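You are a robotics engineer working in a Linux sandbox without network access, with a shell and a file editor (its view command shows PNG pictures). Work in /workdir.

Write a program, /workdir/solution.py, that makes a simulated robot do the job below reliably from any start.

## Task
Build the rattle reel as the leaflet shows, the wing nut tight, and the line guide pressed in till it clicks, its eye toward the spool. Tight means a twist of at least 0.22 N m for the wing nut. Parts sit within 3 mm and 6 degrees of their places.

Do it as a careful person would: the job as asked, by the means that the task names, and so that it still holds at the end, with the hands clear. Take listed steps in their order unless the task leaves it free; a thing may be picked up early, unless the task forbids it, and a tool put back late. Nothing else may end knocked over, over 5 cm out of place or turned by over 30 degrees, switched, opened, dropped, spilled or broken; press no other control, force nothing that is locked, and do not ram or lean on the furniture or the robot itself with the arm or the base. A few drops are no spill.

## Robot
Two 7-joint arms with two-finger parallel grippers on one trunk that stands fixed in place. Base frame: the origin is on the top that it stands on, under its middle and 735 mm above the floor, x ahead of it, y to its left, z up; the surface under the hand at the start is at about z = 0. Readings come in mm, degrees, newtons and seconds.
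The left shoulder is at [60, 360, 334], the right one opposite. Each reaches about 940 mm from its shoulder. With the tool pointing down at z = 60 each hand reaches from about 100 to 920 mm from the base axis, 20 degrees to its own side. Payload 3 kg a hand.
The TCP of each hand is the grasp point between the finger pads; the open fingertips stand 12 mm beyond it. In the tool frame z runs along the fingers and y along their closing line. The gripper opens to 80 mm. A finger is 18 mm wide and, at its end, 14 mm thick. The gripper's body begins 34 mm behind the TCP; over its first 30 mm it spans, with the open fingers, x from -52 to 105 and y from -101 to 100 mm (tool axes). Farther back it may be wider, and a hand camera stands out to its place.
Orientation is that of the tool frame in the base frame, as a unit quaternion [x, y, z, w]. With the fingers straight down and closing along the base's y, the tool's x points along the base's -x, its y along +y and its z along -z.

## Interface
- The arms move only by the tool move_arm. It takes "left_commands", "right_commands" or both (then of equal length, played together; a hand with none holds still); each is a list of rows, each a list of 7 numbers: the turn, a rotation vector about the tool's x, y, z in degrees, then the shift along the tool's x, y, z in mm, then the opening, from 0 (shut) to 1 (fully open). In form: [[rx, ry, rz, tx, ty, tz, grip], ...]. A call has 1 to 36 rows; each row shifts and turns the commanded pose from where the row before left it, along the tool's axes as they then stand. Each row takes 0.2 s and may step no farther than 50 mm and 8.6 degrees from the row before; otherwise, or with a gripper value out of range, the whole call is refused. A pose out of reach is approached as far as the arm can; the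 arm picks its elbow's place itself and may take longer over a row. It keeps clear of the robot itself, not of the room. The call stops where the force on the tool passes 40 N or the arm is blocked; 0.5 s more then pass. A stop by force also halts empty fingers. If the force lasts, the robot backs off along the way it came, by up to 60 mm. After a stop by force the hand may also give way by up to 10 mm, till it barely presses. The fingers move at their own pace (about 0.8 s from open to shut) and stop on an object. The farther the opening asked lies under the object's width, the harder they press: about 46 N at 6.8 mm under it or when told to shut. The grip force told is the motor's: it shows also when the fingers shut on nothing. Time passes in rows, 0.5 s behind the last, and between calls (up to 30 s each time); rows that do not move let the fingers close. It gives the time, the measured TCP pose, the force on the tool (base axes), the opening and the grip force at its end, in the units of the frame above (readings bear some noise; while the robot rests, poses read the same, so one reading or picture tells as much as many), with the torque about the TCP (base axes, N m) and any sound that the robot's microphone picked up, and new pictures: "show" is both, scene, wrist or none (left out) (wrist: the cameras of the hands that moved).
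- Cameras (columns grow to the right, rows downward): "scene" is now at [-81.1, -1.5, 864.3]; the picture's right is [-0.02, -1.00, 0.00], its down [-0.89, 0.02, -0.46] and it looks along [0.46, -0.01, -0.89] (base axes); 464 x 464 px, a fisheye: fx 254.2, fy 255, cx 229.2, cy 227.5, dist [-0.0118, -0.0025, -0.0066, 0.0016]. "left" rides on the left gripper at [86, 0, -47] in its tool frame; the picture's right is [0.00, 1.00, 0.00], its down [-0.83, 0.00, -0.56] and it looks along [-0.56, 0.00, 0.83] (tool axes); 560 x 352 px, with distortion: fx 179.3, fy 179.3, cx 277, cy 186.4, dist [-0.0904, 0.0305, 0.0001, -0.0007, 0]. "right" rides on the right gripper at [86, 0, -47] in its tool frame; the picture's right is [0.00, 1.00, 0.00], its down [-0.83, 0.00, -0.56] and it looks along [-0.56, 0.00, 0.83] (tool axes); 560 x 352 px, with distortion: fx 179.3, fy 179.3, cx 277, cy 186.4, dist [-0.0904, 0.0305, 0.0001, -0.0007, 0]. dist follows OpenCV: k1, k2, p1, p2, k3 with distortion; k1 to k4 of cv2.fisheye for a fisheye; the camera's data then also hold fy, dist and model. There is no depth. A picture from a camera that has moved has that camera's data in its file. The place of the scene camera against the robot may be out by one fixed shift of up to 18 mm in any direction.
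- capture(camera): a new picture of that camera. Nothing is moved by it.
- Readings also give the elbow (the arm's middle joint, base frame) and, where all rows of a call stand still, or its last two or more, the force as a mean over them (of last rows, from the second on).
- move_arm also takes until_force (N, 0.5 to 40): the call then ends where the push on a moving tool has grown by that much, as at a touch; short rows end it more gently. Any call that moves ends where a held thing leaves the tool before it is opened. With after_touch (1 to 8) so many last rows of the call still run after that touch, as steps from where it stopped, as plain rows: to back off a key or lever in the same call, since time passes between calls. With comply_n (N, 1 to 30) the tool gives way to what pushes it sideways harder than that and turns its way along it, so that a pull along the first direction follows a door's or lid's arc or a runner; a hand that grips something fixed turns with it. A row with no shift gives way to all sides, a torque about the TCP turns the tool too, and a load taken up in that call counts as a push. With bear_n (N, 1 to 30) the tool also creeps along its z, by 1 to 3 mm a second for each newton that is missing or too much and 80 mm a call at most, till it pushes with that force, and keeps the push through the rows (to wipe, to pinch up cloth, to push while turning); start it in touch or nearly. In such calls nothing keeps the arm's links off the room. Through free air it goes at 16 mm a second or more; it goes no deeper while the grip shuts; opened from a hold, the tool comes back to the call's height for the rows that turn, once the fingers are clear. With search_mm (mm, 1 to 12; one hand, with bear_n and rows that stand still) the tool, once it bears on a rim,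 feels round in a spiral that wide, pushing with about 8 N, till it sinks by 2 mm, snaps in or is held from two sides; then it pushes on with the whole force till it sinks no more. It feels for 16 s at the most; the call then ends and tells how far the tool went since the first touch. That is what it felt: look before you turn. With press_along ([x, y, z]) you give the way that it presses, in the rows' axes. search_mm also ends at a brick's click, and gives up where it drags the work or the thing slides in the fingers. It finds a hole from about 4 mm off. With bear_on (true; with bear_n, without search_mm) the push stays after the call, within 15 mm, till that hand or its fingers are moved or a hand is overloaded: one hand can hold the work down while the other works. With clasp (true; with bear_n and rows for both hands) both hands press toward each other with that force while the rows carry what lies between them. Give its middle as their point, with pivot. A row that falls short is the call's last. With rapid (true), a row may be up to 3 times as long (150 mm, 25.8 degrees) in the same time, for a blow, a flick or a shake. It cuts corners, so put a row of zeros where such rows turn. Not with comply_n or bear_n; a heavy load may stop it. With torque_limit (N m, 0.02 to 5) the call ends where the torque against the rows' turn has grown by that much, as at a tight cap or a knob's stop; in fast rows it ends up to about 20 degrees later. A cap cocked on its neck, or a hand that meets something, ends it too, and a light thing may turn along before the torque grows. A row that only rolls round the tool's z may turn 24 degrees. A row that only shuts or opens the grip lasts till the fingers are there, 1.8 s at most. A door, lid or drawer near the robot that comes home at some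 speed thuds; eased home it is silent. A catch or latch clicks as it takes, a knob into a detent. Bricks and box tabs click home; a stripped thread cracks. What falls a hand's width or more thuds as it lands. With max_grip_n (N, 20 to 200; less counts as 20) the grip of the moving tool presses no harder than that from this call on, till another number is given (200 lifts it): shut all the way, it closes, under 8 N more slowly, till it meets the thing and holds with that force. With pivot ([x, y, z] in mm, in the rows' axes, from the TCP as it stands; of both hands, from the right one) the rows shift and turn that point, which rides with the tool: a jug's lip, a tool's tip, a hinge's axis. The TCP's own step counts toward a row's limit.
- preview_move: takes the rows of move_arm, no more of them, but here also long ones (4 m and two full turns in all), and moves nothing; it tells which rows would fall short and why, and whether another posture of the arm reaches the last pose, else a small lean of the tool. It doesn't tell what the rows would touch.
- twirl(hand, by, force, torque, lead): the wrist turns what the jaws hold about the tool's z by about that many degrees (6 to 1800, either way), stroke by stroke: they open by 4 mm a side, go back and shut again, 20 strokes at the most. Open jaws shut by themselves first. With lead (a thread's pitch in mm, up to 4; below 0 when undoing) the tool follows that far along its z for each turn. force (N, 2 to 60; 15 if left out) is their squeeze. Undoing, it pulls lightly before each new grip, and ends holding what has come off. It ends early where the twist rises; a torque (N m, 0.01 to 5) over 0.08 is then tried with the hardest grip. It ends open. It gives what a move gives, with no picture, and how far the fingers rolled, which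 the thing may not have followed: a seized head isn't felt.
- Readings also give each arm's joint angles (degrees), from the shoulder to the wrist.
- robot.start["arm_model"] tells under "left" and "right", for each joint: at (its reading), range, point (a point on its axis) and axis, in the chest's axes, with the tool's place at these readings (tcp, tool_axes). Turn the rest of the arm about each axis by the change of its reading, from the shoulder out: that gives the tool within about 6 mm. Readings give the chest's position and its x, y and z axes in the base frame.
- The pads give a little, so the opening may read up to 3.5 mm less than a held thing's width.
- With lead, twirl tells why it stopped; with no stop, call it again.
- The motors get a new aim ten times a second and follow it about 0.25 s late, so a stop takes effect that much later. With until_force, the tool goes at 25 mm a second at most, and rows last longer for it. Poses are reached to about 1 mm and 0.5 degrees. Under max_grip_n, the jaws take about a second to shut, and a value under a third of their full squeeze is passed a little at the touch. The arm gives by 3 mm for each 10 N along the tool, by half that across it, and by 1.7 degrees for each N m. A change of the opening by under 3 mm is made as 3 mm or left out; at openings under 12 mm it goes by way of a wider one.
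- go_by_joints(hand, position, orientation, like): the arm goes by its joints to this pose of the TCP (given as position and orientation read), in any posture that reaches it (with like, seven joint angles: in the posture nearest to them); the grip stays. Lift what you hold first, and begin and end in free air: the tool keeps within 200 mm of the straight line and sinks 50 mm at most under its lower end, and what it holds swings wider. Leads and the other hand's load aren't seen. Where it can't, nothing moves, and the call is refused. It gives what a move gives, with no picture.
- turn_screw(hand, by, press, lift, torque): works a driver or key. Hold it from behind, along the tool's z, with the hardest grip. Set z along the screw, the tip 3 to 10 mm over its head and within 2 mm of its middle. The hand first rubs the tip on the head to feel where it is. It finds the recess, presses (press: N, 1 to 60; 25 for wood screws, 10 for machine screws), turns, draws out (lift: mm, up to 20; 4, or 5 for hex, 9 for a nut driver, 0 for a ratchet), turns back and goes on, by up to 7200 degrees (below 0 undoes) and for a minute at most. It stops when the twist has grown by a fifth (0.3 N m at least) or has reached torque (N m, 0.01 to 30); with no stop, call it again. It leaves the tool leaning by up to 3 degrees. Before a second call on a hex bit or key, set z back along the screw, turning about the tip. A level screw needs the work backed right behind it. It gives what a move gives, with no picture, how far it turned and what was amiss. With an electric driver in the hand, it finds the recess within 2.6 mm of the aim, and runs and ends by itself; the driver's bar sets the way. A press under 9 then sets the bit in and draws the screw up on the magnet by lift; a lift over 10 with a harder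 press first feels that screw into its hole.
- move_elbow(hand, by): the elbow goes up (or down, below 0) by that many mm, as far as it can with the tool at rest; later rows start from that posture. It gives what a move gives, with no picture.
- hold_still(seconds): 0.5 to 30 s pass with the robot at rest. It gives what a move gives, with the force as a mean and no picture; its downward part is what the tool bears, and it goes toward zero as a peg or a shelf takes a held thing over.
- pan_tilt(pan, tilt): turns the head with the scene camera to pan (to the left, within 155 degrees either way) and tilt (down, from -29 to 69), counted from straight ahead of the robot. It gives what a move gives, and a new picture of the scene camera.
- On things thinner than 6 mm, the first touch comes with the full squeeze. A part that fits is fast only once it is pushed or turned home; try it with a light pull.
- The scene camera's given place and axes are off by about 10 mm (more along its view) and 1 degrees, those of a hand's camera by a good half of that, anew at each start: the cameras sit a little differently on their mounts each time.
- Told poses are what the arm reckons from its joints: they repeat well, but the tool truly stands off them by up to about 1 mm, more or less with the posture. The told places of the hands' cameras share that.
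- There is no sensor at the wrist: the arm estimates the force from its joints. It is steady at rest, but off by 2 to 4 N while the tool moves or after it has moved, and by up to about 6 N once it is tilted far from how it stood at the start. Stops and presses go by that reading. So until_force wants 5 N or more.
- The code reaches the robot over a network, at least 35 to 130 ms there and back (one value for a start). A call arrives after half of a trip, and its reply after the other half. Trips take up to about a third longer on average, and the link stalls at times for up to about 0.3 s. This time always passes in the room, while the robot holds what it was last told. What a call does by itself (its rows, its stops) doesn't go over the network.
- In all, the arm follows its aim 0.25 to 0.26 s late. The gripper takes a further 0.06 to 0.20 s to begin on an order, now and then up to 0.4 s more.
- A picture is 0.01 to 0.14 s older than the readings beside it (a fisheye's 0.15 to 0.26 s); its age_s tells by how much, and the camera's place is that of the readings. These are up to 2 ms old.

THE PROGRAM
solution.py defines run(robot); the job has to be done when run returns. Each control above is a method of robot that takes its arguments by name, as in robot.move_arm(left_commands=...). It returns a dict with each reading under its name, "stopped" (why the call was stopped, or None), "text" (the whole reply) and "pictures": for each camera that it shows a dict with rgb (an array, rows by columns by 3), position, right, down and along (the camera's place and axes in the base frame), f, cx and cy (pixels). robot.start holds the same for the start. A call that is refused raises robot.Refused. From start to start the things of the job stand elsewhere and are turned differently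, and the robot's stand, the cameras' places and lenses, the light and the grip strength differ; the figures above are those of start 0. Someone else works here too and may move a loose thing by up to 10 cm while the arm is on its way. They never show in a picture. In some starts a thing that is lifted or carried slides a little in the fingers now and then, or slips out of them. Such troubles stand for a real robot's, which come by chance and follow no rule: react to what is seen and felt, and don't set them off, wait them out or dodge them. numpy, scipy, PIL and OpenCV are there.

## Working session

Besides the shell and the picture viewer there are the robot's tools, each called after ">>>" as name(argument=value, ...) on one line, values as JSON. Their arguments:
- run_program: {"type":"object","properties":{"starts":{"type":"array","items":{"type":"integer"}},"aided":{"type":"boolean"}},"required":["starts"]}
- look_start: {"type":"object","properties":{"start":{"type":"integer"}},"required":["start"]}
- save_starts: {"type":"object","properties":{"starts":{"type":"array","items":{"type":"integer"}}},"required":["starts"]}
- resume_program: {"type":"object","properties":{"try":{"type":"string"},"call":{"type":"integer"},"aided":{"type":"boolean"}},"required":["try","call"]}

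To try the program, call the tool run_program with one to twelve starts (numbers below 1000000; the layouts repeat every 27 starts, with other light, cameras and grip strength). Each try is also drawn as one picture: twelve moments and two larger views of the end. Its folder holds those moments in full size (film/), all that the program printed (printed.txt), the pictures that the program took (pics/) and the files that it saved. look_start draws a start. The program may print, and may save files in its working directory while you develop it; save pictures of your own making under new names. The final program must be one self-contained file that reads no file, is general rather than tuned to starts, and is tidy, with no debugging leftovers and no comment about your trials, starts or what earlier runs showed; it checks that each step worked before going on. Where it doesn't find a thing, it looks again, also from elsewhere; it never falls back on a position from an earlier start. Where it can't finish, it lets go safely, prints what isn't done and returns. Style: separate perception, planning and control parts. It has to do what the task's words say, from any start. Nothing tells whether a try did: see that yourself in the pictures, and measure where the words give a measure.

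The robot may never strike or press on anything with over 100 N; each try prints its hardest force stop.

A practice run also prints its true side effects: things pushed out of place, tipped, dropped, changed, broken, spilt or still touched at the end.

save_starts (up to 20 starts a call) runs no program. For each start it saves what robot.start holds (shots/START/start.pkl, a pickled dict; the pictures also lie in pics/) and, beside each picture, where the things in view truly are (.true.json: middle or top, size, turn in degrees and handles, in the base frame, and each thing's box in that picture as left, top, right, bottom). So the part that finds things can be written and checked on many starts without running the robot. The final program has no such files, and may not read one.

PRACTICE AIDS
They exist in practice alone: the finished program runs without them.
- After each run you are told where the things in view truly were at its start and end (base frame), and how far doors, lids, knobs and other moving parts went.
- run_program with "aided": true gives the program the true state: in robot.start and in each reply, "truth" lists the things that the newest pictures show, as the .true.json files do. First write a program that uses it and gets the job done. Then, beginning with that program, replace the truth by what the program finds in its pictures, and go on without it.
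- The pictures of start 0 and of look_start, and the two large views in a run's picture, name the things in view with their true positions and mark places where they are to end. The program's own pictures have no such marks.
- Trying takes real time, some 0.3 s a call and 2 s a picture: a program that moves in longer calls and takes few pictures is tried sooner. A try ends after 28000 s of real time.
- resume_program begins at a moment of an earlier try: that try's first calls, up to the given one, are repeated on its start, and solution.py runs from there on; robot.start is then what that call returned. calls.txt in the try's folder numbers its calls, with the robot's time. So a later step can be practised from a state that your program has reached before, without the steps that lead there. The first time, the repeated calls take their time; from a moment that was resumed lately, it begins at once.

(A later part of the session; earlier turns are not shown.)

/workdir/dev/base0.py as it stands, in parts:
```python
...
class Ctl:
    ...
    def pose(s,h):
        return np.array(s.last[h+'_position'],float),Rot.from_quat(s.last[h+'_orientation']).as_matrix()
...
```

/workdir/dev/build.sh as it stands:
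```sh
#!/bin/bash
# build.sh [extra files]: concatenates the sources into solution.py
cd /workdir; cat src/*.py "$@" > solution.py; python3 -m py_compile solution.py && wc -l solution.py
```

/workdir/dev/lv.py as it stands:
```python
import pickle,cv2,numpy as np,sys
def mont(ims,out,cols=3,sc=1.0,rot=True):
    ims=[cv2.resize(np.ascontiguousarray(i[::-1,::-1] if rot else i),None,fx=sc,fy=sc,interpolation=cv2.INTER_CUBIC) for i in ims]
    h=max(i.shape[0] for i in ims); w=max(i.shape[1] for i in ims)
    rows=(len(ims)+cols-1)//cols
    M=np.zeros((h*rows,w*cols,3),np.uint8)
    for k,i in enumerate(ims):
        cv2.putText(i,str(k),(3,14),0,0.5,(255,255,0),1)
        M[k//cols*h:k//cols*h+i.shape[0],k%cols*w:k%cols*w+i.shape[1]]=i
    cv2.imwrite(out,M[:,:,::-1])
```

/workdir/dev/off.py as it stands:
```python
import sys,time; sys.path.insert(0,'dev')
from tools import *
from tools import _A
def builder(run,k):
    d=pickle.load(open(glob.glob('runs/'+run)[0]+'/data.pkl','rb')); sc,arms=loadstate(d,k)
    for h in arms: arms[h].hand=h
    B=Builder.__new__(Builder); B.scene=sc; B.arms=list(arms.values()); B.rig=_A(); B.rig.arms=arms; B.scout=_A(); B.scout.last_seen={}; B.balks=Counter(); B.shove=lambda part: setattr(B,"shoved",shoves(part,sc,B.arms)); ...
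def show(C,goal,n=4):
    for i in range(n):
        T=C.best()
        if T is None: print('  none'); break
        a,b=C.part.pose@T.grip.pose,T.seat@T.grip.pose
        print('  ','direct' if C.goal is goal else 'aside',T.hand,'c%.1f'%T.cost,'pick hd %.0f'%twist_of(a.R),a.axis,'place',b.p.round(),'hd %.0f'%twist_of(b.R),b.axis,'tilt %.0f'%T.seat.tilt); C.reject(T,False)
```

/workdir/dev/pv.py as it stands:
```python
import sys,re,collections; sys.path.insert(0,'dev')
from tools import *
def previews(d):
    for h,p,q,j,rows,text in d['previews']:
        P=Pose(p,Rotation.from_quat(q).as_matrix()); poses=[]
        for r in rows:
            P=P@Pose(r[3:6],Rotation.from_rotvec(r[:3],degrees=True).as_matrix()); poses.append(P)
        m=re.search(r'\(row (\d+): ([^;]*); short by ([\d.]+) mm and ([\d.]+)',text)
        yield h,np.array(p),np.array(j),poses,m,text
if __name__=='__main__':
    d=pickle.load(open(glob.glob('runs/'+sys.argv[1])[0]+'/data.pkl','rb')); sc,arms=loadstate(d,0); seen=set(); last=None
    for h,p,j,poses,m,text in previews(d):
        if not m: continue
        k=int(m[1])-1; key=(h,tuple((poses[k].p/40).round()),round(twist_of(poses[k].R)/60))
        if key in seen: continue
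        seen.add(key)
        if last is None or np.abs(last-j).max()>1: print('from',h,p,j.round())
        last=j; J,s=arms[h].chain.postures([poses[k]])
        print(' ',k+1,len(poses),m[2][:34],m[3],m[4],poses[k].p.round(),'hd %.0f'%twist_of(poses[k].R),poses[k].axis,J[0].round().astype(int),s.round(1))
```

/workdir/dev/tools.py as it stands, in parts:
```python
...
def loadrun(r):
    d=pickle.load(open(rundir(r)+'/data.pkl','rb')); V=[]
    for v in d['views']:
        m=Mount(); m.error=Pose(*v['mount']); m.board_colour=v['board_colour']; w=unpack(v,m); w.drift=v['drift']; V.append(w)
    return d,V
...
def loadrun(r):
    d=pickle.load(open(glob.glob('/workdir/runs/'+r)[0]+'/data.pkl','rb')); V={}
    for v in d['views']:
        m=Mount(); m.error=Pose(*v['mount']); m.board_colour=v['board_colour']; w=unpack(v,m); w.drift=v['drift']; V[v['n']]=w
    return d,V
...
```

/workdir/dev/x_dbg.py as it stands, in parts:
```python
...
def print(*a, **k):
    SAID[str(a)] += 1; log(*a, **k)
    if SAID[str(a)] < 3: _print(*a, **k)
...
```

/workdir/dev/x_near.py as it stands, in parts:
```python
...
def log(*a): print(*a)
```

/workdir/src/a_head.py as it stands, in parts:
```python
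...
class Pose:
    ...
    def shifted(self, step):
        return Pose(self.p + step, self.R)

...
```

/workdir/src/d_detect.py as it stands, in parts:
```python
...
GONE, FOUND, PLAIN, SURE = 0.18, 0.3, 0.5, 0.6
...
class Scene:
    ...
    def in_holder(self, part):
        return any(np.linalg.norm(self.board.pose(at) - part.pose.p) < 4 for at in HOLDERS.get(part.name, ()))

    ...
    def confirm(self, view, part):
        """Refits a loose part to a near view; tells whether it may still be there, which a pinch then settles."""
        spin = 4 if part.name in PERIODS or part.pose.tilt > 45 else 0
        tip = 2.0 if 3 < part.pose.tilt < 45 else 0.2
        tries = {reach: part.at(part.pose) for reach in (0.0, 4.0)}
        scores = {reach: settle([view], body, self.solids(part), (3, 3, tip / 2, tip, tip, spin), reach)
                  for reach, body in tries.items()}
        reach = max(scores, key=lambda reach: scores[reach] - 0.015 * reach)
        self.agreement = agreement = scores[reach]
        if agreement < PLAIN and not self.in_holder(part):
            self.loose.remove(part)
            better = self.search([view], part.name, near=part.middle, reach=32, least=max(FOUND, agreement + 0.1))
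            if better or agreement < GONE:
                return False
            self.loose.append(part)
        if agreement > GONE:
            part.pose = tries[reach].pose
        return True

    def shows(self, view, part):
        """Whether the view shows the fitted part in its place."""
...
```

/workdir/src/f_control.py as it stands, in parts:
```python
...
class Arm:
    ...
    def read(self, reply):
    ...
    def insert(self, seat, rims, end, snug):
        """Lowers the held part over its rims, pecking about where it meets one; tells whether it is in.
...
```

```bash
cd /workdir && cat dev/tools.py | head -90; cat > dev/t.py <<'E'
from off import *
d,V=loadrun('052_start227')
for i,v in enumerate(d['views']):
    if 85<v['n']<145: print(i,v['n'],v['hand'],v['held'] and v['held'][0],v['tool'][0].round(1),[ (t['centre'],t['tilt']) for t in v['truth'] if 'bushing' in t['name']])
E
dev/build.sh dev/rec.py dev/x_dbg.py; python3 -c "import sys,os;sys.path.insert(0,'dev');exec(open('dev/t.py').read())"
```

```text
import pickle,sys,glob,os
from lv import mont
exec(''.join(open(f).read() for f in sorted(glob.glob('/workdir/src/*.py'))))
np.set_printoptions(precision=2,suppress=True,linewidth=160)
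def overlay(view,bodies,others=(),sc=4,pad=12,box=None,grip=False,draw=True):
    E=[visible_edges(view,b,[*bodies,*others],grip)[1] for b in bodies]; A=np.vstack(E)
    if box is None:
        if not len(A): return np.zeros((20,20,3),np.uint8)
        lo=np.maximum(A.min(0)-pad,0).astype(int); hi=np.minimum(A.max(0)+pad,view.rgb.shape[1::-1]).astype(int)
    else: lo,hi=np.array(box[:2]),np.array(box[2:])
    if sc>20: sc=sc/max(hi-lo)
    im=cv2.resize(view.rgb[lo[1]:hi[1],lo[0]:hi[0]],None,fx=sc,fy=sc,interpolation=cv2.INTER_CUBIC)
    if draw:
      for e,col in zip(E,itertools.cycle([(0,255,0),(0,255,255),(255,0,255)])):
        for q in (e-lo+0.5)*sc-0.5: cv2.circle(im,(int(q[0]*16),int(q[1]*16)),10,col,-1,cv2.LINE_AA,4)
    return im
def old_views():
    M={h:Mount() for h in HANDS}
    for h,d in [('left',[2.69,-2.22,-3.37]),('right',[3.66,2.7,-1])]:
        M[h].error=Pose(np.array(d)@CAMERA_IN_TOOL.R,Rotation.from_rotvec([-.5,.28,-.28],degrees=True).as_matrix())
    out=[]
    for f in ['005','006']:
        out.append([View(v['pic'],M[v['h']],Pose(*v['pose']),v['w']) for v in pickle.load(open(f'/workdir/runs/{f}_start0/views.pkl','rb'))])
    return M,out[0],out[1]
def measure(views,make,dims,pose,sig,reaches=(5,4,3,2,2,1.5,1.5),others=(),dsig=2.0,drift=0.3,fixed=()):
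    """joint fit of dimensions and pose"""
    keys=[k for k in dims if k not in fixed]; dims=dict(dims); body=Body(make(**dims),pose); n=len(keys)
    S=np.r_[np.full(n,dsig),np.array(sig)*[1,1,1,.01745,.01745,.01745],np.full(3*len(views),drift)]; tot=np.zeros(len(S))
    for reach in reaches:
        JJ=[];MM=[];WW=[]
        for v,view in enumerate(views):
            eye=body.pose.local(view.eye); P0=body.pose(body.shape.edges(eye)[0])
            pts,px,nr,dk=visible_edges(view,body,others)
            if not len(pts): continue
            idx=np.array([np.abs(P0-p).sum(1).argmin() for p in pts])
            m,w=match_edges(view,px,nr,dk,reach)
            g=np.stack([((view.project(pts+0.05*e)[0]-px)*nr).sum(1)/0.05 for e in np.eye(3)],1)
            J=np.zeros((len(pts),len(S)))
            for i,k in enumerate(keys):
                for h in (1e-5,-1e-5):
                    P1=body.pose(make(**{**dims,k:dims[k]+h}).edges(eye)[0])
                    if len(P1)==len(P0): J[:,i]=((P1-P0)[idx]*g).sum(1)/h; break
            J[:,n:n+6]=np.c_[g,np.cross(pts-body.pose.p,g)]; J[:,n+6+3*v:n+9+3*v]=-g
            JJ.append(J*S);MM.append(m);WW.append(w)
        J,m,w0=np.vstack(JJ),np.concatenate(MM),np.concatenate(WW); st=np.zeros(len(S))
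        for sc in (.7*reach,.5*reach,.35*reach,.3*reach):
            w=w0/(1+((m-J@st)/sc)**2)**2/.49; H=J.T@(J*w[:,None])+np.eye(len(S)); st=np.linalg.solve(H,J.T@(w*m)-tot)
        tot+=st; d=st*S
        for i,k in enumerate(keys): dims[k]+=d[i]
        body=Body(make(**dims),body.pose.turned(Rotation.from_rotvec(d[n+3:n+6]).as_matrix()).shifted(d[n:n+3]))
        for v,view in enumerate(views): view.drift=view.drift+d[n+6+3*v:n+9+3*v]
    sd=np.sqrt(np.diag(np.linalg.inv(H)))*S
    print(' '.join('%s=%.2f(%.2f)'%(k,dims[k],sd[i]) for i,k in enumerate(keys)),'| p',body.pose.p,'yaw %.2f tilt %.2f'%(body.pose.yaw,body.pose.tilt),'share %.2f'%np.mean(w0*(np.abs(m-J@st)<.7)))
    return body
NAMES = {"spool spacer": "spacer", "spool bushing": "bushing", "red spool half": "red half", "cream spool half": "cream half", "reel bell": "bell", "spool rung": "rung", "drag washer": "washer", "wing nut": "wing nut", "line guide": "guide"}
def unpack(v,mount):
    tool=Pose(*v['tool']); cam=tool@CAMERA_IN_TOOL
    pic=dict(rgb=cv2.imdecode(v['jpg'],1),f=v['focal'][0],fy=v['focal'][1],cx=v['centre'][0],cy=v['centre'][1],dist=v['dist'],position=cam.p,right=cam.R[:,0],down=cam.R[:,1],along=cam.R[:,2])
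    w=View(pic,mount,tool,v['opening']); w.meta=v; return w
def load(f):
    d=pickle.load(open(f,'rb')); M={h:Mount() for h in HANDS}
    return d,M,[unpack(v,M[v['hand']]) for v in d['views']]
def show_mount(m): return 't',(CAMERA_IN_TOOL.R@m.error.p).round(2),'r',Rotation.from_matrix(m.error.R).as_rotvec(degrees=True).round(2)
def cal(s):
    d,M,V=load(f'/workdir/runs/010_start{s}/data.pkl'); c=pickle.load(open('/workdir/dev/cal.pkl','rb'))[s]
    for h in HANDS: M[h].error=Pose(*c[0][h])
    for v,dr in zip(V,c[1]): v.drift=dr
    sc=Scene(Pose(*c[2])); sc.bracket.pose=Pose(*c[3]); return d,sc,V
STARTS=[0,2,3,7,8,9,12,21,23,24]
def crop(v,c,r,size=260):
    px=v.project(np.array([c],float))[0][0]; rr=r*179/np.linalg.norm(v.eye-c)*1.1
    m=np.array([[size/2/rr,0,size/2-px[0]*size/2/rr],[0,size/2/rr,size/2-px[1]*size/2/rr]])
    return cv2.warpAffine(v.rgb,m,(size,size),flags=cv2.INTER_CUBIC),m
def cropover(v,body,r,size=260,others=(),c=None):
    im,m=crop(v,body.pose([0,0,body.shape.skin(50)[:,2].max()/2]) if c is None else c,r,size)
    for q in visible_edges(v,body,others)[1]@m[:,:2].T+m[:,2]: cv2.circle(im,(int(q[0]*16),int(q[1]*16)),12,(0,255,0),-1,cv2.LINE_AA,4)
    return im
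def true_bodies(d):
    out=[]
    for t in d['truth']:
        if t['name'] in NAMES:
            n=NAMES[t['name']]; b=Body(SHAPES[n],upright([*t['centre'][:2],t['centre'][2]-t['size'][2]/2],t['yaw']),n); b.t=t
            if t['tilt']<3: b.pose.p[2]=t['foot_top_z'][0]
            out.append(b)
    return out
def rundir(r): return glob.glob('/workdir/runs/%03d_start*'%int(r))[0]
def loadrun(r):
    d=pickle.load(open(rundir(r)+'/data.pkl','rb')); V=[]
    for v in d['views']:
        m=Mount(); m.error=Pose(*v['mount']); m.board_colour=v['board_colour']; w=unpack(v,m); w.drift=v['drift']; V.append(w)
2606 solution.py
18 91 left None [ 303.2 -214.5  154. ] [([377.0, -111.0, 47.0], 0)]
19 96 left None [ 376.3 -110.9  113.2] [([377.0, -111.0, 47.0], 0)]
20 104 left bushing [ 302.8 -215.3  203.2] [([302.0, -214.0, 173.0], 1)]
21 126 left None [ 300.5 -214.7  204. ] [([264.0, -181.0, 37.0], 90)]
22 130 left None [ 303.  -214.8  149.5] [([264.0, -181.0, 37.0], 90)]
23 134 left None [ 302.3 -215.2  149. ] [([264.0, -181.0, 37.0], 90)]
24 138 left None [ 302.6 -215.4  149. ] [([264.0, -181.0, 37.0], 90)]
25 144 left None [ 250.  -167.4   82.5] [([264.0, -181.0, 37.0], 90)]
```

```bash
cd /workdir && python3 - <<'E'
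import glob,re,collections
import numpy as np
D=collections.defaultdict(list)
for f in sorted(glob.glob('runs/05[02]_start*/log.txt')+glob.glob('runs/04[0-8]_start*/log.txt')):
    name=None; cur=None
    for l in open(f):
        m=re.match(r'\d+ (\w+) (.*) call',l)
        if m: name=m[2]; cur=None
        m=re.match(r' take ([lr]) .* hd (-?\d+)>.*agr ([\d.]+) moved \[(.*)\] w',l)
        if m:
            v=np.array(m[4].split(),float); h=np.radians(float(m[2])); cur=[f[5:17],v[0]*np.cos(h)+v[1]*np.sin(h),-v[0]*np.sin(h)+v[1]*np.cos(h),float(m[3]),0]; D[name].append(cur)
        m=re.match(r'  touch holding \[(.*?)\]',l)
        if m and cur and float(m[1].split()[2])>4.5: cur[4]+=1
for n,a in D.items():
    x=np.array([r[1:] for r in a]); print('%-10s'%n,len(a),'along %.2f+-%.2f across %.2f+-%.2f agr %.2f'%(x[:,0].mean(),x[:,0].std(),x[:,1].mean(),x[:,1].std(),x[:,2].mean()),'pecks',dict(sorted(collections.Counter(x[:,3].astype(int).tolist()).items())))
for n in ('bushing','rung','guide','washer'):
    print(n,[(r[0][9:],round(r[1],1),round(r[2],1),r[4]) for r in D[n] if r[4] or np.hypot(r[1],r[2])>1.5])
E
```

```text
cream half 20 along 0.15+-0.59 across 0.19+-0.63 agr 0.82 pecks {0: 17, 1: 2, 9: 1}
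washer     19 along -0.20+-0.32 across -0.11+-0.25 agr 0.76 pecks {0: 19}
wing nut   16 along 0.13+-0.72 across -0.46+-0.54 agr 0.69 pecks {0: 14, 3: 1, 4: 1}
guide      20 along -0.01+-0.91 across 0.09+-0.33 agr 0.63 pecks {0: 15, 1: 2, 6: 1, 7: 1, 40: 1}
red half   24 along 0.46+-0.74 across 0.35+-0.59 agr 0.74 pecks {0: 24}
spacer     27 along 0.14+-0.61 across 0.08+-0.40 agr 0.88 pecks {0: 24, 1: 3}
bushing    27 along 0.98+-0.31 across 0.06+-0.58 agr 0.64 pecks {0: 25, 1: 1, 8: 1}
rung       109 along 0.53+-0.56 across -0.00+-0.28 agr 0.52 pecks {0: 105, 1: 2, 2: 2}
bell       55 along 0.21+-0.60 across -0.08+-0.57 agr 0.58 pecks {0: 54, 13: 1}
bushing [('109', np.float64(0.5), np.float64(-0.1), 1), ('139', np.float64(0.8), np.float64(-2.3), 0), ('227', np.float64(1.9), np.float64(-0.3), 8), ('227', np.float64(1.3), np.float64(-1.3), 0)]
rung [('109', np.float64(3.3), np.float64(0.1), 0), ('118', np.float64(3.4), np.float64(0.4), 0), ('156', np.float64(0.2), np.float64(0.0), 1), ('156', np.float64(-0.4), np.float64(-0.1), 2), ('158', np.float64(-1.2), np.float64(0.9), 0), ('218', np.float64(0.3), np.float64(-0.1), 2), ('233', np.float64(0.6), np.float64(0.1), 1)]
guide [('23/', np.float64(0.2), np.float64(0.0), 40), ('23/', np.float64(-2.8), np.float64(-0.7), 6), ('156', np.float64(-0.3), np.float64(0.1), 7), ('219', np.float64(0.5), np.float64(-0.2), 1), ('223', np.float64(1.0), np.float64(0.4), 1), ('226', np.float64(-1.5), np.float64(0.4), 0)]
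washer []
```

```bash
cd /workdir && python3 - <<'E'
import sys; sys.path.insert(0,'dev'); from ed import *
sub(D,'''        if agreement > GONE:
            part.pose = tries[reach].pose
''','''        if agreement > GONE:
            # A holder tells the place better than one picture does.
            seen = tries[reach]
            part.pose = seen.pose.shifted(0.7 * self.in_holder(seen) * (part.pose.p - seen.pose.p))
''')
E
dev/build.sh dev/rec.py dev/x_dbg.py
```

```text
2608 solution.py
```

>>> run_program(starts=[222,230,227,220,241,216,231,232,240,234,235,236], aided=true)

```text
start 222: the program ran to its end; ended at 397 s after 308 calls; force stops 0; side effects: none; picture: runs/057_start222/film.png
truly, at the start (base frame, mm): spool spacer middle [339.0, -129.0, 18.0], turned -168.0 degrees; spool bushing middle [377.0, -111.0, 47.0], turned -45.0 degrees; red spool half middle [144.0, -69.0, 34.0], turned -45.0 degrees; cream spool half middle [238.0, 26.0, 24.0], turned -45.0 degrees; reel bell middle [171.0, -267.0, 7.0], turned -179.0 degrees; reel bell middle [380.0, -60.0, 21.0], turned -138.0 degrees; reel bell middle [301.0, -409.0, 9.0], turned -159.0 degrees; spool rung middle [451.0, -249.0, 42.0], turned -45.0 degrees; spool rung middle [487.0, -284.0, 42.0], turned -45.0 degrees; spool rung middle [522.0, -320.0, 42.0], turned -45.0 degrees; spool rung middle [490.0, -210.0, 42.0], turned -45.0 degrees; spool rung middle [525.0, -245.0, 42.0], turned -45.0 degrees; spool rung middle [561.0, -281.0, 42.0], turned -45.0 degrees; drag washer middle [419.0, -153.0, 22.0], turned -45.0 degrees; wing nut middle [327.0, -371.0, 22.0], turned 62.0 degrees; line guide middle [430.0, -411.0, 49.0], turned -45.0 degrees
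truly, at the end (base frame, mm): spool bushing middle [305.0, -215.0, 78.0], turned -68.0 degrees; red spool half middle [306.0, -215.0, 65.0], turned -45.0 degrees; cream spool half middle [238.0, 26.0, 24.0], turned -45.0 degrees; reel bell middle [171.0, -267.0, 7.0], turned -179.0 degrees; reel bell middle [289.0, -230.0, 64.0], turned -111.0 degrees; reel bell middle [300.0, -193.0, 64.0], turned -98.0 degrees; spool rung middle [451.0, -249.0, 42.0], turned -45.0 degrees; spool rung middle [487.0, -284.0, 42.0], turned -45.0 degrees; spool rung middle [522.0, -320.0, 42.0], turned -45.0 degrees; spool rung middle [490.0, -210.0, 42.0], turned -45.0 degrees; spool rung middle [525.0, -245.0, 42.0], turned -45.0 degrees; spool rung middle [561.0, -281.0, 42.0], turned -45.0 degrees; drag washer middle [419.0, -153.0, 22.0], turned -45.0 degrees; line guide middle [430.0, -411.0, 49.0], turned -45.0 degrees; reel bracket middle [289.0, -199.0, 70.0], turned -45.0 degrees; reel parts board middle [320.0, -168.0, 18.0], turned -45.0 degrees
Trying again: no bell lies where a hand can take it.
  STOP 172 [ 194.8 -249.4  130. ] stopped in row 23 (left hand): the arm was blocked (arm near the other arm); the commanded
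Trying again: no bell lies where a hand can take it.
FAIL at 5 call 308 le     raise Stuck(f"the work doesn't get on to the {step.name}") <run_path>.Stuck: the work doesn't get on to the bell

start 230: the program ran to its end; ended at 879 s after 557 calls; force stops 0; side effects: none; picture: runs/057_start230/film.png
truly, at the start (base frame, mm): spool spacer middle [245.0, -275.0, 18.0], turned -43.0 degrees; spool bushing middle [377.0, -111.0, 47.0], turned -45.0 degrees; red spool half middle [139.0, -115.0, 34.0], turned -131.0 degrees; cream spool half middle [183.0, 16.0, 24.0], turned 139.0 degrees; reel bell middle [295.0, -118.0, 21.0], turned -152.0 degrees; reel bell middle [170.0, -267.0, 9.0], turned 148.0 degrees; reel bell middle [249.0, -331.0, 9.0], turned -163.0 degrees; spool rung middle [451.0, -249.0, 42.0], turned -45.0 degrees; spool rung middle [487.0, -284.0, 42.0], turned -45.0 degrees; spool rung middle [522.0, -320.0, 42.0], turned -45.0 degrees; spool rung middle [490.0, -210.0, 42.0], turned -45.0 degrees; spool rung middle [525.0, -245.0, 42.0], turned -45.0 degrees; spool rung middle [561.0, -281.0, 42.0], turned -45.0 degrees; drag washer middle [419.0, -153.0, 22.0], turned -45.0 degrees; wing nut middle [414.0, -311.0, 22.0], turned -150.0 degrees; line guide middle [430.0, -411.0, 49.0], turned -45.0 degrees
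truly, at the end (base frame, mm): red spool half middle [303.0, -215.0, 65.0], turned -167.0 degrees; cream spool half middle [303.0, -215.0, 99.0], turned -167.0 degrees; reel bell middle [298.0, -194.0, 64.0], turned -77.0 degrees; spool rung middle [315.0, -179.0, 73.0], turned -47.0 degrees; spool rung middle [277.0, -187.0, 73.0], turned -61.0 degrees; spool rung middle [340.0, -206.0, 73.0], turned -120.0 degrees; spool rung middle [266.0, -223.0, 73.0], turned -33.0 degrees; drag washer middle [303.0, -214.0, 113.0], turned 57.0 degrees; wing nut middle [303.0, -214.0, 125.0], turned -97.0 degrees; line guide middle [247.0, -157.0, 52.0], turned -49.0 degrees; reel leaflet middle [516.0, 6.0, 133.0], turned -46.0 degrees
The bell was felt to go in, but can't be seen there.
Trying again: the wing nut isn't where it was.
  screwed True 2264 -0.03
END call 557 t 879 short 4 0

start 227: the program ran to its end; ended at 921 s after 579 calls; force stops 0; side effects: none; picture: runs/057_start227/film.png
truly, at the start (base frame, mm): spool spacer middle [192.0, -129.0, 18.0], turned -110.0 degrees; spool bushing middle [377.0, -111.0, 47.0], turned -45.0 degrees; red spool half middle [105.0, -176.0, 31.0], turned -142.0 degrees; cream spool half middle [173.0, 67.0, 24.0], turned 134.0 degrees; reel bell middle [560.0, -344.0, 9.0], turned 24.0 degrees; reel bell middle [296.0, -47.0, 21.0], turned -35.0 degrees; reel bell middle [308.0, -304.0, 21.0], turned -142.0 degrees; spool rung middle [451.0, -249.0, 42.0], turned -45.0 degrees; spool rung middle [487.0, -284.0, 42.0], turned -45.0 degrees; spool rung middle [522.0, -320.0, 42.0], turned -45.0 degrees; spool rung middle [490.0, -210.0, 42.0], turned -45.0 degrees; spool rung middle [525.0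, -245.0, 42.0], turned -45.0 degrees; spool rung middle [561.0, -281.0, 42.0], turned -45.0 degrees; drag washer middle [419.0, -153.0, 22.0], turned -45.0 degrees; wing nut middle [470.0, -163.0, 22.0], turned -153.0 degrees; line guide middle [430.0, -411.0, 49.0], turned -45.0 degrees
truly, at the end (base frame, mm): red spool half middle [304.0, -216.0, 65.0], turned -46.0 degrees; cream spool half middle [304.0, -216.0, 99.0], turned 75.0 degrees; reel bell middle [299.0, -195.0, 64.0], turned -33.0 degrees; spool rung middle [267.0, -225.0, 73.0], turned -61.0 degrees; spool rung middle [277.0, -189.0, 73.0], turned -63.0 degrees; spool rung middle [341.0, -206.0, 73.0], turned -1.0 degrees; spool rung middle [314.0, -179.0, 73.0], turned -103.0 degrees; drag washer middle [303.0, -215.0, 113.0], turned 58.0 degrees; wing nut middle [303.0, -215.0, 125.0], turned -101.0 degrees; line guide middle [247.0, -158.0, 52.0], turned -55.0 degrees; reel leaflet middle [512.0, -3.0, 133.0], turned -45.0 degrees
The bell was felt to go in, but can't be seen there.
  screwed True 2220 0.21
END call 579 t 921 short 0 0

start 220: the program ran to its end; ended at 925 s after 586 calls; force stops 0; side effects: none; picture: runs/057_start220/film.png
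truly, at the start (base frame, mm): spool spacer middle [146.0, -94.0, 18.0], turned 60.0 degrees; spool bushing middle [377.0, -111.0, 47.0], turned -45.0 degrees; red spool half middle [168.0, -266.0, 29.0], turned -48.0 degrees; cream spool half middle [267.0, -8.0, 24.0], turned 48.0 degrees; reel bell middle [395.0, -190.0, 21.0], turned 75.0 degrees; reel bell middle [523.0, -182.0, 21.0], turned 110.0 degrees; spool rung middle [451.0, -249.0, 42.0], turned -45.0 degrees; spool rung middle [487.0, -284.0, 42.0], turned -45.0 degrees; spool rung middle [522.0, -320.0, 42.0], turned -45.0 degrees; spool rung middle [490.0, -210.0, 42.0], turned -45.0 degrees; spool rung middle [525.0, -245.0, 42.0], turned -45.0 degrees; spool rung middle [561.0, -281.0, 42.0], turned -45.0 degrees; drag washer middle [419.0, -153.0, 22.0], turned -45.0 degrees; wing nut middle [205.0, -109.0, 22.0], turned 167.0 degrees; line guide middle [430.0, -411.0, 49.0], turned -45.0 degrees; reel leaflet middle [496.0, 23.0, 133.0], turned -46.0 degrees
truly, at the end (base frame, mm): red spool half middle [304.0, -213.0, 65.0], turned -41.0 degrees; cream spool half middle [304.0, -213.0, 99.0], turned 79.0 degrees; reel bell middle [296.0, -193.0, 64.0], turned -134.0 degrees; reel bell middle [324.0, -217.0, 64.0], turned -5.0 degrees; spool rung middle [311.0, -176.0, 73.0], turned -40.0 degrees; spool rung middle [275.0, -188.0, 73.0], turned -56.0 degrees; spool rung middle [339.0, -201.0, 73.0], turned -131.0 degrees; spool rung middle [268.0, -226.0, 73.0], turned -43.0 degrees; drag washer middle [304.0, -213.0, 113.0], turned 59.0 degrees; wing nut middle [304.0, -213.0, 125.0], turned 105.0 degrees; line guide middle [247.0, -157.0, 52.0], turned -46.0 degrees; reel leaflet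 middle [496.0, 23.0, 133.0], turned -46.0 degrees
Trying again: the fingers missed the red half.
  screwed True 2225 0.01
END call 586 t 925 short 18 0

start 241: the program ran to its end; ended at 977 s after 599 calls; force stops 0; side effects: none; picture: runs/057_start241/film.png
truly, at the start (base frame, mm): spool bushing middle [377.0, -111.0, 47.0], turned -45.0 degrees; red spool half middle [137.0, -237.0, 29.0], turned -34.0 degrees; cream spool half middle [238.0, 25.0, 24.0], turned -45.0 degrees; reel bell middle [351.0, -327.0, 21.0], turned 96.0 degrees; reel bell middle [421.0, -261.0, 21.0], turned 124.0 degrees; reel bell middle [386.0, -58.0, 21.0], turned 22.0 degrees; spool rung middle [451.0, -249.0, 42.0], turned -45.0 degrees; spool rung middle [486.0, -284.0, 42.0], turned -45.0 degrees; spool rung middle [522.0, -320.0, 42.0], turned -45.0 degrees; spool rung middle [490.0, -210.0, 42.0], turned -45.0 degrees; spool rung middle [525.0, -245.0, 42.0], turned -45.0 degrees; spool rung middle [561.0, -281.0, 42.0], turned -45.0 degrees; drag washer middle [419.0, -153.0, 22.0], turned -45.0 degrees; wing nut middle [607.0, -260.0, 22.0], turned 175.0 degrees; line guide middle [430.0, -412.0, 49.0], turned -45.0 degrees; reel leaflet middle [508.0, 14.0, 133.0], turned -43.0 degrees
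truly, at the end (base frame, mm): red spool half middle [304.0, -214.0, 65.0], turned -36.0 degrees; cream spool half middle [305.0, -215.0, 99.0], turned -96.0 degrees; spool rung middle [309.0, -177.0, 73.0], turned -49.0 degrees; spool rung middle [274.0, -192.0, 73.0], turned -52.0 degrees; spool rung middle [339.0, -199.0, 73.0], turned -124.0 degrees; spool rung middle [301.0, -252.0, 73.0], turned -99.0 degrees; spool rung middle [335.0, -237.0, 73.0], turned 174.0 degrees; drag washer middle [304.0, -214.0, 113.0], turned -47.0 degrees; wing nut middle [304.0, -215.0, 125.0], turned 44.0 degrees; line guide middle [248.0, -158.0, 52.0], turned -43.0 degrees; reel leaflet middle [508.0, 14.0, 133.0], turned -43.0 degrees
Trying again: the bell has slid too far in the fingers.
  screwed True 2225 0.01
END call 599 t 977 short 1 0

start 216: the program ran to its end; ended at 937 s after 574 calls; force stops 0; side effects: none; picture: runs/057_start216/film.png
truly, at the start (base frame, mm): spool spacer middle [93.0, -107.0, 18.0], turned 54.0 degrees; spool bushing middle [377.0, -111.0, 47.0], turned -45.0 degrees; red spool half middle [176.0, -250.0, 31.0], turned -33.0 degrees; cream spool half middle [238.0, 26.0, 24.0], turned -45.0 degrees; reel bell middle [479.0, -337.0, 21.0], turned 136.0 degrees; reel bell middle [469.0, -466.0, 9.0], turned -80.0 degrees; reel bell middle [635.0, -277.0, 9.0], turned -77.0 degrees; spool rung middle [451.0, -249.0, 42.0], turned -45.0 degrees; spool rung middle [487.0, -284.0, 42.0], turned -45.0 degrees; spool rung middle [522.0, -320.0, 42.0], turned -45.0 degrees; spool rung middle [490.0, -210.0, 42.0], turned -45.0 degrees; spool rung middle [525.0, -245.0, 42.0], turned -45.0 degrees; spool rung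 middle [561.0, -281.0, 42.0], turned -45.0 degrees; drag washer middle [419.0, -153.0, 22.0], turned -45.0 degrees; wing nut middle [497.0, -428.0, 10.0], turned 123.0 degrees; line guide middle [430.0, -411.0, 49.0], turned -45.0 degrees
truly, at the end (base frame, mm): red spool half middle [302.0, -215.0, 65.0], turned -41.0 degrees; cream spool half middle [302.0, -215.0, 99.0], turned -101.0 degrees; spool rung middle [309.0, -178.0, 73.0], turned -55.0 degrees; spool rung middle [295.0, -252.0, 73.0], turned -103.0 degrees; spool rung middle [337.0, -202.0, 73.0], turned -127.0 degrees; spool rung middle [266.0, -227.0, 73.0], turned -25.0 degrees; spool rung middle [273.0, -190.0, 73.0], turned -72.0 degrees; drag washer middle [302.0, -214.0, 113.0], turned -48.0 degrees; wing nut middle [303.0, -214.0, 125.0], turned 178.0 degrees; line guide middle [247.0, -157.0, 52.0], turned -45.0 degrees; reel leaflet middle [503.0, 30.0, 133.0], turned -47.0 degrees
  STOP 61 [ 179.8 -152.2  121.7] stopped in row 4 (left hand): the held thing left the tool; the commanded pose is now the 
Trying again: the spacer slipped out of the fingers.
Trying again: the bell lies a little off.
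  screwed True 2227 0.09
END call 574 t 937 short 0 0

start 231: the program ran to its end; ended at 955 s after 562 calls; force stops 0; side effects: none; picture: runs/057_start231/film.png
truly, at the start (base frame, mm): spool spacer middle [545.0, -441.0, 6.0], turned 135.0 degrees; spool bushing middle [377.0, -111.0, 47.0], turned -45.0 degrees; red spool half middle [142.0, -231.0, 30.0], turned 11.0 degrees; cream spool half middle [238.0, 26.0, 24.0], turned -45.0 degrees; reel bell middle [291.0, -373.0, 9.0], turned 104.0 degrees; reel bell middle [444.0, -496.0, 9.0], turned 2.0 degrees; reel bell middle [202.0, -307.0, 9.0], turned -167.0 degrees; spool rung middle [451.0, -249.0, 42.0], turned -45.0 degrees; spool rung middle [487.0, -284.0, 42.0], turned -45.0 degrees; spool rung middle [522.0, -320.0, 42.0], turned -45.0 degrees; spool rung middle [490.0, -210.0, 42.0], turned -45.0 degrees; spool rung middle [525.0, -245.0, 42.0], turned -45.0 degrees; spool rung middle [561.0, -281.0, 42.0], turned -45.0 degrees; drag washer middle [419.0, -153.0, 22.0], turned -45.0 degrees; wing nut middle [402.0, -393.0, 22.0], turned -127.0 degrees; line guide middle [430.0, -411.0, 49.0], turned -45.0 degrees
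truly, at the end (base frame, mm): red spool half middle [303.0, -215.0, 65.0], turned -47.0 degrees; cream spool half middle [303.0, -215.0, 99.0], turned 14.0 degrees; spool rung middle [341.0, -206.0, 73.0], turned -30.0 degrees; spool rung middle [267.0, -224.0, 73.0], turned -33.0 degrees; spool rung middle [314.0, -179.0, 73.0], turned -90.0 degrees; spool rung middle [277.0, -188.0, 73.0], turned -61.0 degrees; spool rung middle [293.0, -252.0, 73.0], turned 88.0 degrees; drag washer middle [303.0, -215.0, 113.0], turned 54.0 degrees; wing nut middle [304.0, -215.0, 125.0], turned 146.0 degrees; line guide middle [248.0, -158.0, 52.0], turned -43.0 degrees; reel leaflet middle [510.0, 14.0, 133.0], turned -44.0 degrees
  screwed True 2230 0.17
END call 562 t 955 short 0 0

start 232: the program ran to its end; ended at 1123 s after 685 calls; force stops 0; side effects: none; picture: runs/057_start232/film.png
truly, at the start (base frame, mm): spool spacer middle [197.0, -92.0, 18.0], turned -38.0 degrees; spool bushing middle [377.0, -111.0, 47.0], turned -45.0 degrees; red spool half middle [91.0, -160.0, 31.0], turned -41.0 degrees; cream spool half middle [238.0, 26.0, 24.0], turned -45.0 degrees; reel bell middle [501.0, -354.0, 21.0], turned 54.0 degrees; reel bell middle [170.0, -264.0, 9.0], turned -70.0 degrees; reel bell middle [388.0, -406.0, 21.0], turned -81.0 degrees; spool rung middle [451.0, -249.0, 42.0], turned -45.0 degrees; spool rung middle [487.0, -284.0, 42.0], turned -45.0 degrees; spool rung middle [522.0, -320.0, 42.0], turned -45.0 degrees; spool rung middle [490.0, -210.0, 42.0], turned -45.0 degrees; spool rung middle [525.0, -245.0, 42.0], turned -45.0 degrees; spool rung middle [561.0, -281.0, 42.0], turned -45.0 degrees; drag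 washer middle [419.0, -153.0, 22.0], turned -45.0 degrees; wing nut middle [335.0, -419.0, 10.0], turned -29.0 degrees; line guide middle [430.0, -411.0, 49.0], turned -45.0 degrees
truly, at the end (base frame, mm): red spool half middle [303.0, -215.0, 65.0], turned -171.0 degrees; cream spool half middle [302.0, -215.0, 99.0], turned -51.0 degrees; spool rung middle [289.0, -250.0, 73.0], turned -85.0 degrees; spool rung middle [327.0, -244.0, 73.0], turned -68.0 degrees; spool rung middle [265.0, -221.0, 73.0], turned -21.0 degrees; spool rung middle [316.0, -179.0, 73.0], turned -111.0 degrees; spool rung middle [340.0, -209.0, 73.0], turned -53.0 degrees; spool rung middle [279.0, -186.0, 73.0], turned -66.0 degrees; drag washer middle [303.0, -215.0, 113.0], turned 56.0 degrees; wing nut middle [303.0, -215.0, 125.0], turned 131.0 degrees; reel leaflet middle [517.0, 11.0, 133.0], turned -43.0 degrees
Trying again: the bell isn't where it was.
Trying again: the rung didn't stay in its place.
  screwed True 2229 0.02
END call 685 t 1123 short 20 0

start 240: the program ran to its end; ended at 1036 s after 644 calls; force stops 1, the hardest at 40 N; side effects: none; picture: runs/057_start240/film.png
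truly, at the start (base frame, mm): spool spacer middle [600.0, -394.0, 6.0], turned -94.0 degrees; spool bushing middle [377.0, -111.0, 47.0], turned -45.0 degrees; red spool half middle [130.0, -124.0, 34.0], turned -69.0 degrees; cream spool half middle [220.0, 46.0, 24.0], turned 58.0 degrees; reel bell middle [393.0, -464.0, 7.0], turned -158.0 degrees; reel bell middle [240.0, -265.0, 21.0], turned -116.0 degrees; reel bell middle [374.0, -279.0, 21.0], turned 59.0 degrees; spool rung middle [451.0, -249.0, 42.0], turned -45.0 degrees; spool rung middle [487.0, -284.0, 42.0], turned -45.0 degrees; spool rung middle [522.0, -320.0, 42.0], turned -45.0 degrees; spool rung middle [490.0, -210.0, 42.0], turned -45.0 degrees; spool rung middle [525.0, -245.0, 42.0], turned -45.0 degrees; spool rung middle [561.0, -281.0, 42.0], turned -45.0 degrees; drag washer middle [419.0, -153.0, 22.0], turned -45.0 degrees; wing nut middle [484.0, -464.0, 10.0], turned -1.0 degrees; line guide middle [430.0, -411.0, 49.0], turned -45.0 degrees
truly, at the end (base frame, mm): red spool half middle [303.0, -215.0, 65.0], turned -43.0 degrees; cream spool half middle [302.0, -215.0, 99.0], turned 77.0 degrees; spool rung middle [311.0, -178.0, 73.0], turned -42.0 degrees; spool rung middle [294.0, -252.0, 73.0], turned -57.0 degrees; spool rung middle [339.0, -204.0, 73.0], turned -147.0 degrees; spool rung middle [266.0, -226.0, 73.0], turned -103.0 degrees; spool rung middle [275.0, -189.0, 73.0], turned -41.0 degrees; drag washer middle [303.0, -214.0, 113.0], turned 24.0 degrees; wing nut middle [303.0, -215.0, 125.0], turned -7.0 degrees; line guide middle [247.0, -157.0, 52.0], turned -44.0 degrees; reel leaflet middle [510.0, 18.0, 133.0], turned -46.0 degrees
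Trying again: the fingers missed the bell.
  screwed True 2232 -0.11
END call 644 t 1036 short 0 0

start 234: the program ran to its end; ended at 868 s after 536 calls; force stops 0; side effects: none; picture: runs/057_start234/film.png
truly, at the start (base frame, mm): spool spacer middle [269.0, -63.0, 18.0], turned 17.0 degrees; spool bushing middle [377.0, -111.0, 47.0], turned -45.0 degrees; red spool half middle [93.0, -127.0, 34.0], turned 61.0 degrees; cream spool half middle [238.0, 25.0, 24.0], turned -45.0 degrees; reel bell middle [304.0, -368.0, 9.0], turned -87.0 degrees; reel bell middle [602.0, -257.0, 21.0], turned -78.0 degrees; reel bell middle [365.0, -331.0, 21.0], turned 102.0 degrees; spool rung middle [451.0, -249.0, 42.0], turned -45.0 degrees; spool rung middle [486.0, -284.0, 42.0], turned -45.0 degrees; spool rung middle [522.0, -320.0, 42.0], turned -45.0 degrees; spool rung middle [490.0, -210.0, 42.0], turned -45.0 degrees; spool rung middle [525.0, -245.0, 42.0], turned -45.0 degrees; spool rung middle [561.0, -281.0, 42.0], turned -45.0 degrees; drag washer middle [419.0, -153.0, 22.0], turned -45.0 degrees; wing nut middle [373.0, -466.0, 10.0], turned 169.0 degrees; line guide middle [430.0, -412.0, 49.0], turned -45.0 degrees
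truly, at the end (base frame, mm): red spool half middle [304.0, -215.0, 65.0], turned 76.0 degrees; cream spool half middle [304.0, -215.0, 99.0], turned -44.0 degrees; reel bell middle [299.0, -194.0, 64.0], turned 57.0 degrees; spool rung middle [277.0, -189.0, 73.0], turned -60.0 degrees; spool rung middle [340.0, -205.0, 73.0], turned -134.0 degrees; spool rung middle [314.0, -178.0, 73.0], turned -59.0 degrees; spool rung middle [268.0, -225.0, 73.0], turned -29.0 degrees; drag washer middle [304.0, -215.0, 113.0], turned 59.0 degrees; wing nut middle [304.0, -215.0, 125.0], turned -110.0 degrees; line guide middle [248.0, -158.0, 52.0], turned -53.0 degrees; reel leaflet middle [506.0, 14.0, 133.0], turned -46.0 degrees
  screwed True 2229 -0.09
END call 536 t 868 short 0 0

start 235: the program ran to its end; ended at 1407 s after 715 calls; force stops 0; side effects: none; picture: runs/057_start235/film.png
truly, at the start (base frame, mm): spool spacer middle [347.0, -302.0, 18.0], turned 150.0 degrees; spool bushing middle [377.0, -111.0, 47.0], turned -45.0 degrees; red spool half middle [127.0, -104.0, 34.0], turned -32.0 degrees; cream spool half middle [238.0, 26.0, 24.0], turned -45.0 degrees; reel bell middle [180.0, -206.0, 21.0], turned -168.0 degrees; reel bell middle [385.0, -462.0, 9.0], turned -68.0 degrees; reel bell middle [252.0, -269.0, 21.0], turned 29.0 degrees; spool rung middle [451.0, -249.0, 42.0], turned -45.0 degrees; spool rung middle [487.0, -284.0, 42.0], turned -45.0 degrees; spool rung middle [522.0, -320.0, 42.0], turned -45.0 degrees; spool rung middle [490.0, -210.0, 42.0], turned -45.0 degrees; spool rung middle [525.0, -245.0, 42.0], turned -45.0 degrees; spool rung middle [561.0, -281.0, 42.0], turned -45.0 degrees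; drag washer middle [419.0, -153.0, 22.0], turned -45.0 degrees; wing nut middle [295.0, -409.0, 10.0], turned 163.0 degrees; line guide middle [430.0, -411.0, 49.0], turned -45.0 degrees
truly, at the end (base frame, mm): red spool half middle [303.0, -215.0, 65.0], turned -40.0 degrees; cream spool half middle [303.0, -215.0, 99.0], turned 19.0 degrees; spool rung middle [310.0, -178.0, 73.0], turned -40.0 degrees; spool rung middle [296.0, -252.0, 73.0], turned -37.0 degrees; spool rung middle [339.0, -203.0, 73.0], turned 63.0 degrees; spool rung middle [268.0, -228.0, 73.0], turned -102.0 degrees; spool rung middle [274.0, -190.0, 73.0], turned -39.0 degrees; spool rung middle [332.0, -240.0, 73.0], turned -173.0 degrees; drag washer middle [303.0, -215.0, 113.0], turned -31.0 degrees; wing nut middle [304.0, -215.0, 125.0], turned 178.0 degrees; reel leaflet middle [519.0, 19.0, 133.0], turned -45.0 degrees
  STOP 349 [ 463.4 -283.8  134.6] stopped in row 6 (left hand): the held thing left the tool; the commanded pose is now the 
Trying again: the rung slipped out of the fingers.
  screwed True 2227 0.07
END call 715 t 1407 short 4 0

start 236: the program ran to its end; ended at 896 s after 562 calls; force stops 0; side effects: none; picture: runs/057_start236/film.png
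truly, at the start (base frame, mm): spool spacer middle [402.0, -312.0, 18.0], turned -25.0 degrees; spool bushing middle [377.0, -111.0, 47.0], turned -45.0 degrees; red spool half middle [144.0, -69.0, 34.0], turned -45.0 degrees; cream spool half middle [238.0, 26.0, 24.0], turned -45.0 degrees; reel bell middle [525.0, -184.0, 21.0], turned 159.0 degrees; reel bell middle [491.0, -407.0, 9.0], turned -12.0 degrees; reel bell middle [561.0, -368.0, 9.0], turned -69.0 degrees; spool rung middle [451.0, -249.0, 42.0], turned -45.0 degrees; spool rung middle [487.0, -284.0, 42.0], turned -45.0 degrees; spool rung middle [522.0, -320.0, 42.0], turned -45.0 degrees; spool rung middle [490.0, -210.0, 42.0], turned -45.0 degrees; spool rung middle [525.0, -245.0, 42.0], turned -45.0 degrees; spool rung middle [561.0, -281.0, 42.0], turned -45.0 degrees; drag washer middle [419.0, -153.0, 22.0], turned -45.0 degrees; wing nut middle [348.0, -444.0, 10.0], turned -156.0 degrees; line guide middle [430.0, -411.0, 49.0], turned -45.0 degrees
truly, at the end (base frame, mm): red spool half middle [305.0, -216.0, 65.0], turned -45.0 degrees; cream spool half middle [304.0, -217.0, 99.0], turned -45.0 degrees; spool rung middle [314.0, -180.0, 73.0], turned -43.0 degrees; spool rung middle [278.0, -189.0, 73.0], turned -60.0 degrees; spool rung middle [341.0, -206.0, 73.0], turned -133.0 degrees; spool rung middle [295.0, -253.0, 73.0], turned -108.0 degrees; spool rung middle [268.0, -226.0, 73.0], turned -48.0 degrees; spool rung middle [332.0, -243.0, 73.0], turned -60.0 degrees; drag washer middle [304.0, -216.0, 113.0], turned 12.0 degrees; wing nut middle [304.0, -216.0, 125.0], turned -177.0 degrees; reel leaflet middle [506.0, 33.0, 133.0], turned -45.0 degrees
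  STOP 125 [ 384.  -169.4  102.8] stopped in row 11 (right hand): the held thing left the tool; the commanded pose is now th
Trying again: the bell slipped out of the fingers.
  screwed True 2223 0.08
END call 562 t 896 short 0 0
```

```bash
cd /workdir; grep -v ODD runs/057_start222/log.txt | cut -c1-220 | sed -n 7,60p; python3 dev/pv.py 057_start222 | head -30
```

```text
0 place_part spacer call 49 t 81 short 0
 take l c0.6 lean 0 hd -149>-135 fall 51 agr 0.57 moved [ 0.   0.6 -0. ] w 23.0/24
 held 0.90 end 51.3 d [-0.5  0.  -0.2] [ 0.2 -0.9  0. ] off [ 0.3 -0.1 -0.1] 
 seen True 0.96 n102 [0.  0.  0.3] true (array([-0.1,  0. , -0.6]), -154.0, 0)
1 place_part bushing call 69 t 114 short 0
 take l c1.5 lean 0 hd -120>-135 fall 0 agr 0.46 moved [-0.  -0.2  0. ] w 11.0/12
 held 0.87 end 0.0 d [-0.3  0.1 -1.2] [ 0.3 -0.1 -0. ] off [ 0.4 -0.8 -0.4] 
 seen True 0.89 n155 [-0.1 -0.3 -0.2] true (array([-0.5,  0.3, -0.1]), -67.0, 0)
2 move_away wing nut call 89 t 140 short 0
 take ASIDE tilt 0>0 l c3.7 lean 0 hd -27>-120 fall 0 agr 0.57 moved [-0.1 -0.4 -0. ] w 40.0/41
  touch holding [-0.6  0.2  0.4] F [-1.7  0.2  0.8]
2 move_away bell call 106 t 166 short 0
2 move_away bell call 106 t 166 short 0
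2 move_away bell call 106 t 166 short 0
2 move_away bell call 106 t 166 short 0
2 move_away bell call 106 t 166 short 0
2 place_part red half call 106 t 166 short 0
 take l c2.0 lean 0 hd 172>173 fall 8 agr 0.78 moved [ 0.5 -0.1  0.1] w 21.0/22
 held 0.68 end 9.1 d [ 0.1 -0.  -0.6] [-0.3  0.6 -0.4] off [ 0.5 -0.4  0.1] 
 seen True 0.73 n579 [ 0.4 -0.3 -0.2] true (array([ 0.3,  0.2, -0.6]), -45.0, 0)
3 place_part bell call 126 t 208 short 0
 take l c2.0 lean -19 hd -162>-135 fall 0 agr 0.57 moved [ 0.7  0.5 -0. ] w 13.2/14
 held 0.72 end 3.0 d [-0.1 -0.1  0.3] [0.  0.8 0. ] off [ 0.7 -0.3 -0.6] yaw 75.3
 seen False 0.00 n0 [0. 0. 0.] true None
 seen True 0.40 n36 [ 0.5  0.  -0.4] true (array([-1.6,  1.1,  0.3]), -111.0, 0)
4 place_part bell call 150 t 235 short 0
 take l c2.3 lean 19 hd -136>-75 fall 7 agr 0.81 moved [ 0.3 -0.4  0. ] w 13.2/14
 held 0.63 end 7.0 d [-0.1 -0.  -0.3] [0.  0.4 0. ] off [ 0.5 -1.1 -0.1] yaw 75.2
 seen True 0.61 n82 [0.1 0.2 0.1] true (array([-0.1,  1.3,  0.1]), -98.0, 0)
5 place_part bell call 170 t 259 short 0
Trying again: no bell lies where a hand can take it.
5 place_part bell call 170 t 259 short 0
  STOP 172 [ 194.8 -249.4  130. ] stopped in row 23 (left hand): the arm was blocked (arm near the other arm); the commanded
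 search bell 1 [(np.float64(0.77), array([ 171., -268.,    8.]), 97), (np.float64(0.39), array([ 290., -231.,   64.]), 0)]
Trying again: no bell lies where a hand can take it.
5 place_part bell call 176 t 271 short 0
 search bell 2 [(np.float64(0.76), array([ 171., -268.,    8.]), 97), (np.float64(0.41), array([ 290., -231.,   64.]), 0)]
Trying again: no bell lies where a hand can take it.
5 place_part bell call 188 t 293 short 4
 search bell 1 [(np.float64(0.8), array([ 171., -268.,    7.]), 97), (np.float64(0.43), array([ 290., -231.,   64.]), 0)]
Trying again: no bell lies where a hand can take it.
5 place_part bell call 196 t 300 short 8
 search bell 1 [(np.float64(0.81), array([ 171., -268.,    7.]), 97), (np.float64(0.47), array([ 290., -231.,   64.]), 0)]
Trying again: no bell lies where a hand can take it.
5 place_part bell call 204 t 306 short 12
 search bell 1 [(np.float64(0.78), array([ 171., -268.,    7.]), 97), (np.float64(0.47), array([ 290., -231.,   64.]), 0)]
Trying again: no bell lies where a hand can take it.
5 place_part bell call 212 t 314 short 16
 search bell 1 [(np.float64(0.78), array([ 171., -268.,    7.]), 97), (np.float64(0.49), array([ 290., -231.,   64.]), 0)]
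Trying again: no bell lies where a hand can take it.
5 place_part bell call 220 t 320 short 20
 search bell 1 [(np.float64(0.78), array([ 171., -268.,    7.]), 97), (np.float64(0.48), array([ 290., -231.,   64.]), 0)]
Trying again: no bell lies where a hand can take it.
5 place_part bell call 228 t 328 short 24
from left [ 170.2 -266.9  190. ] [ 81.  20.   5. 124.  58.   1. 117.]
  3 5 the arm would meet the other arm 15.0 0.0 [ 172. -267.  131.] hd 90 [-0.   -0.57 -0.82] [ 87  29   0 116  90   2  87] [2.1]
from left [ 171.3 -267.3  190.1] [ 88.  20.  -1. 123.  64.   3. 113.]
  3 5 the arm would meet the other arm 15.0 0.0 [ 171. -267.  130.] hd 90 [ 0.   -0.57 -0.82] [ 87  29   0 116  91   1  87] [2.2]
```

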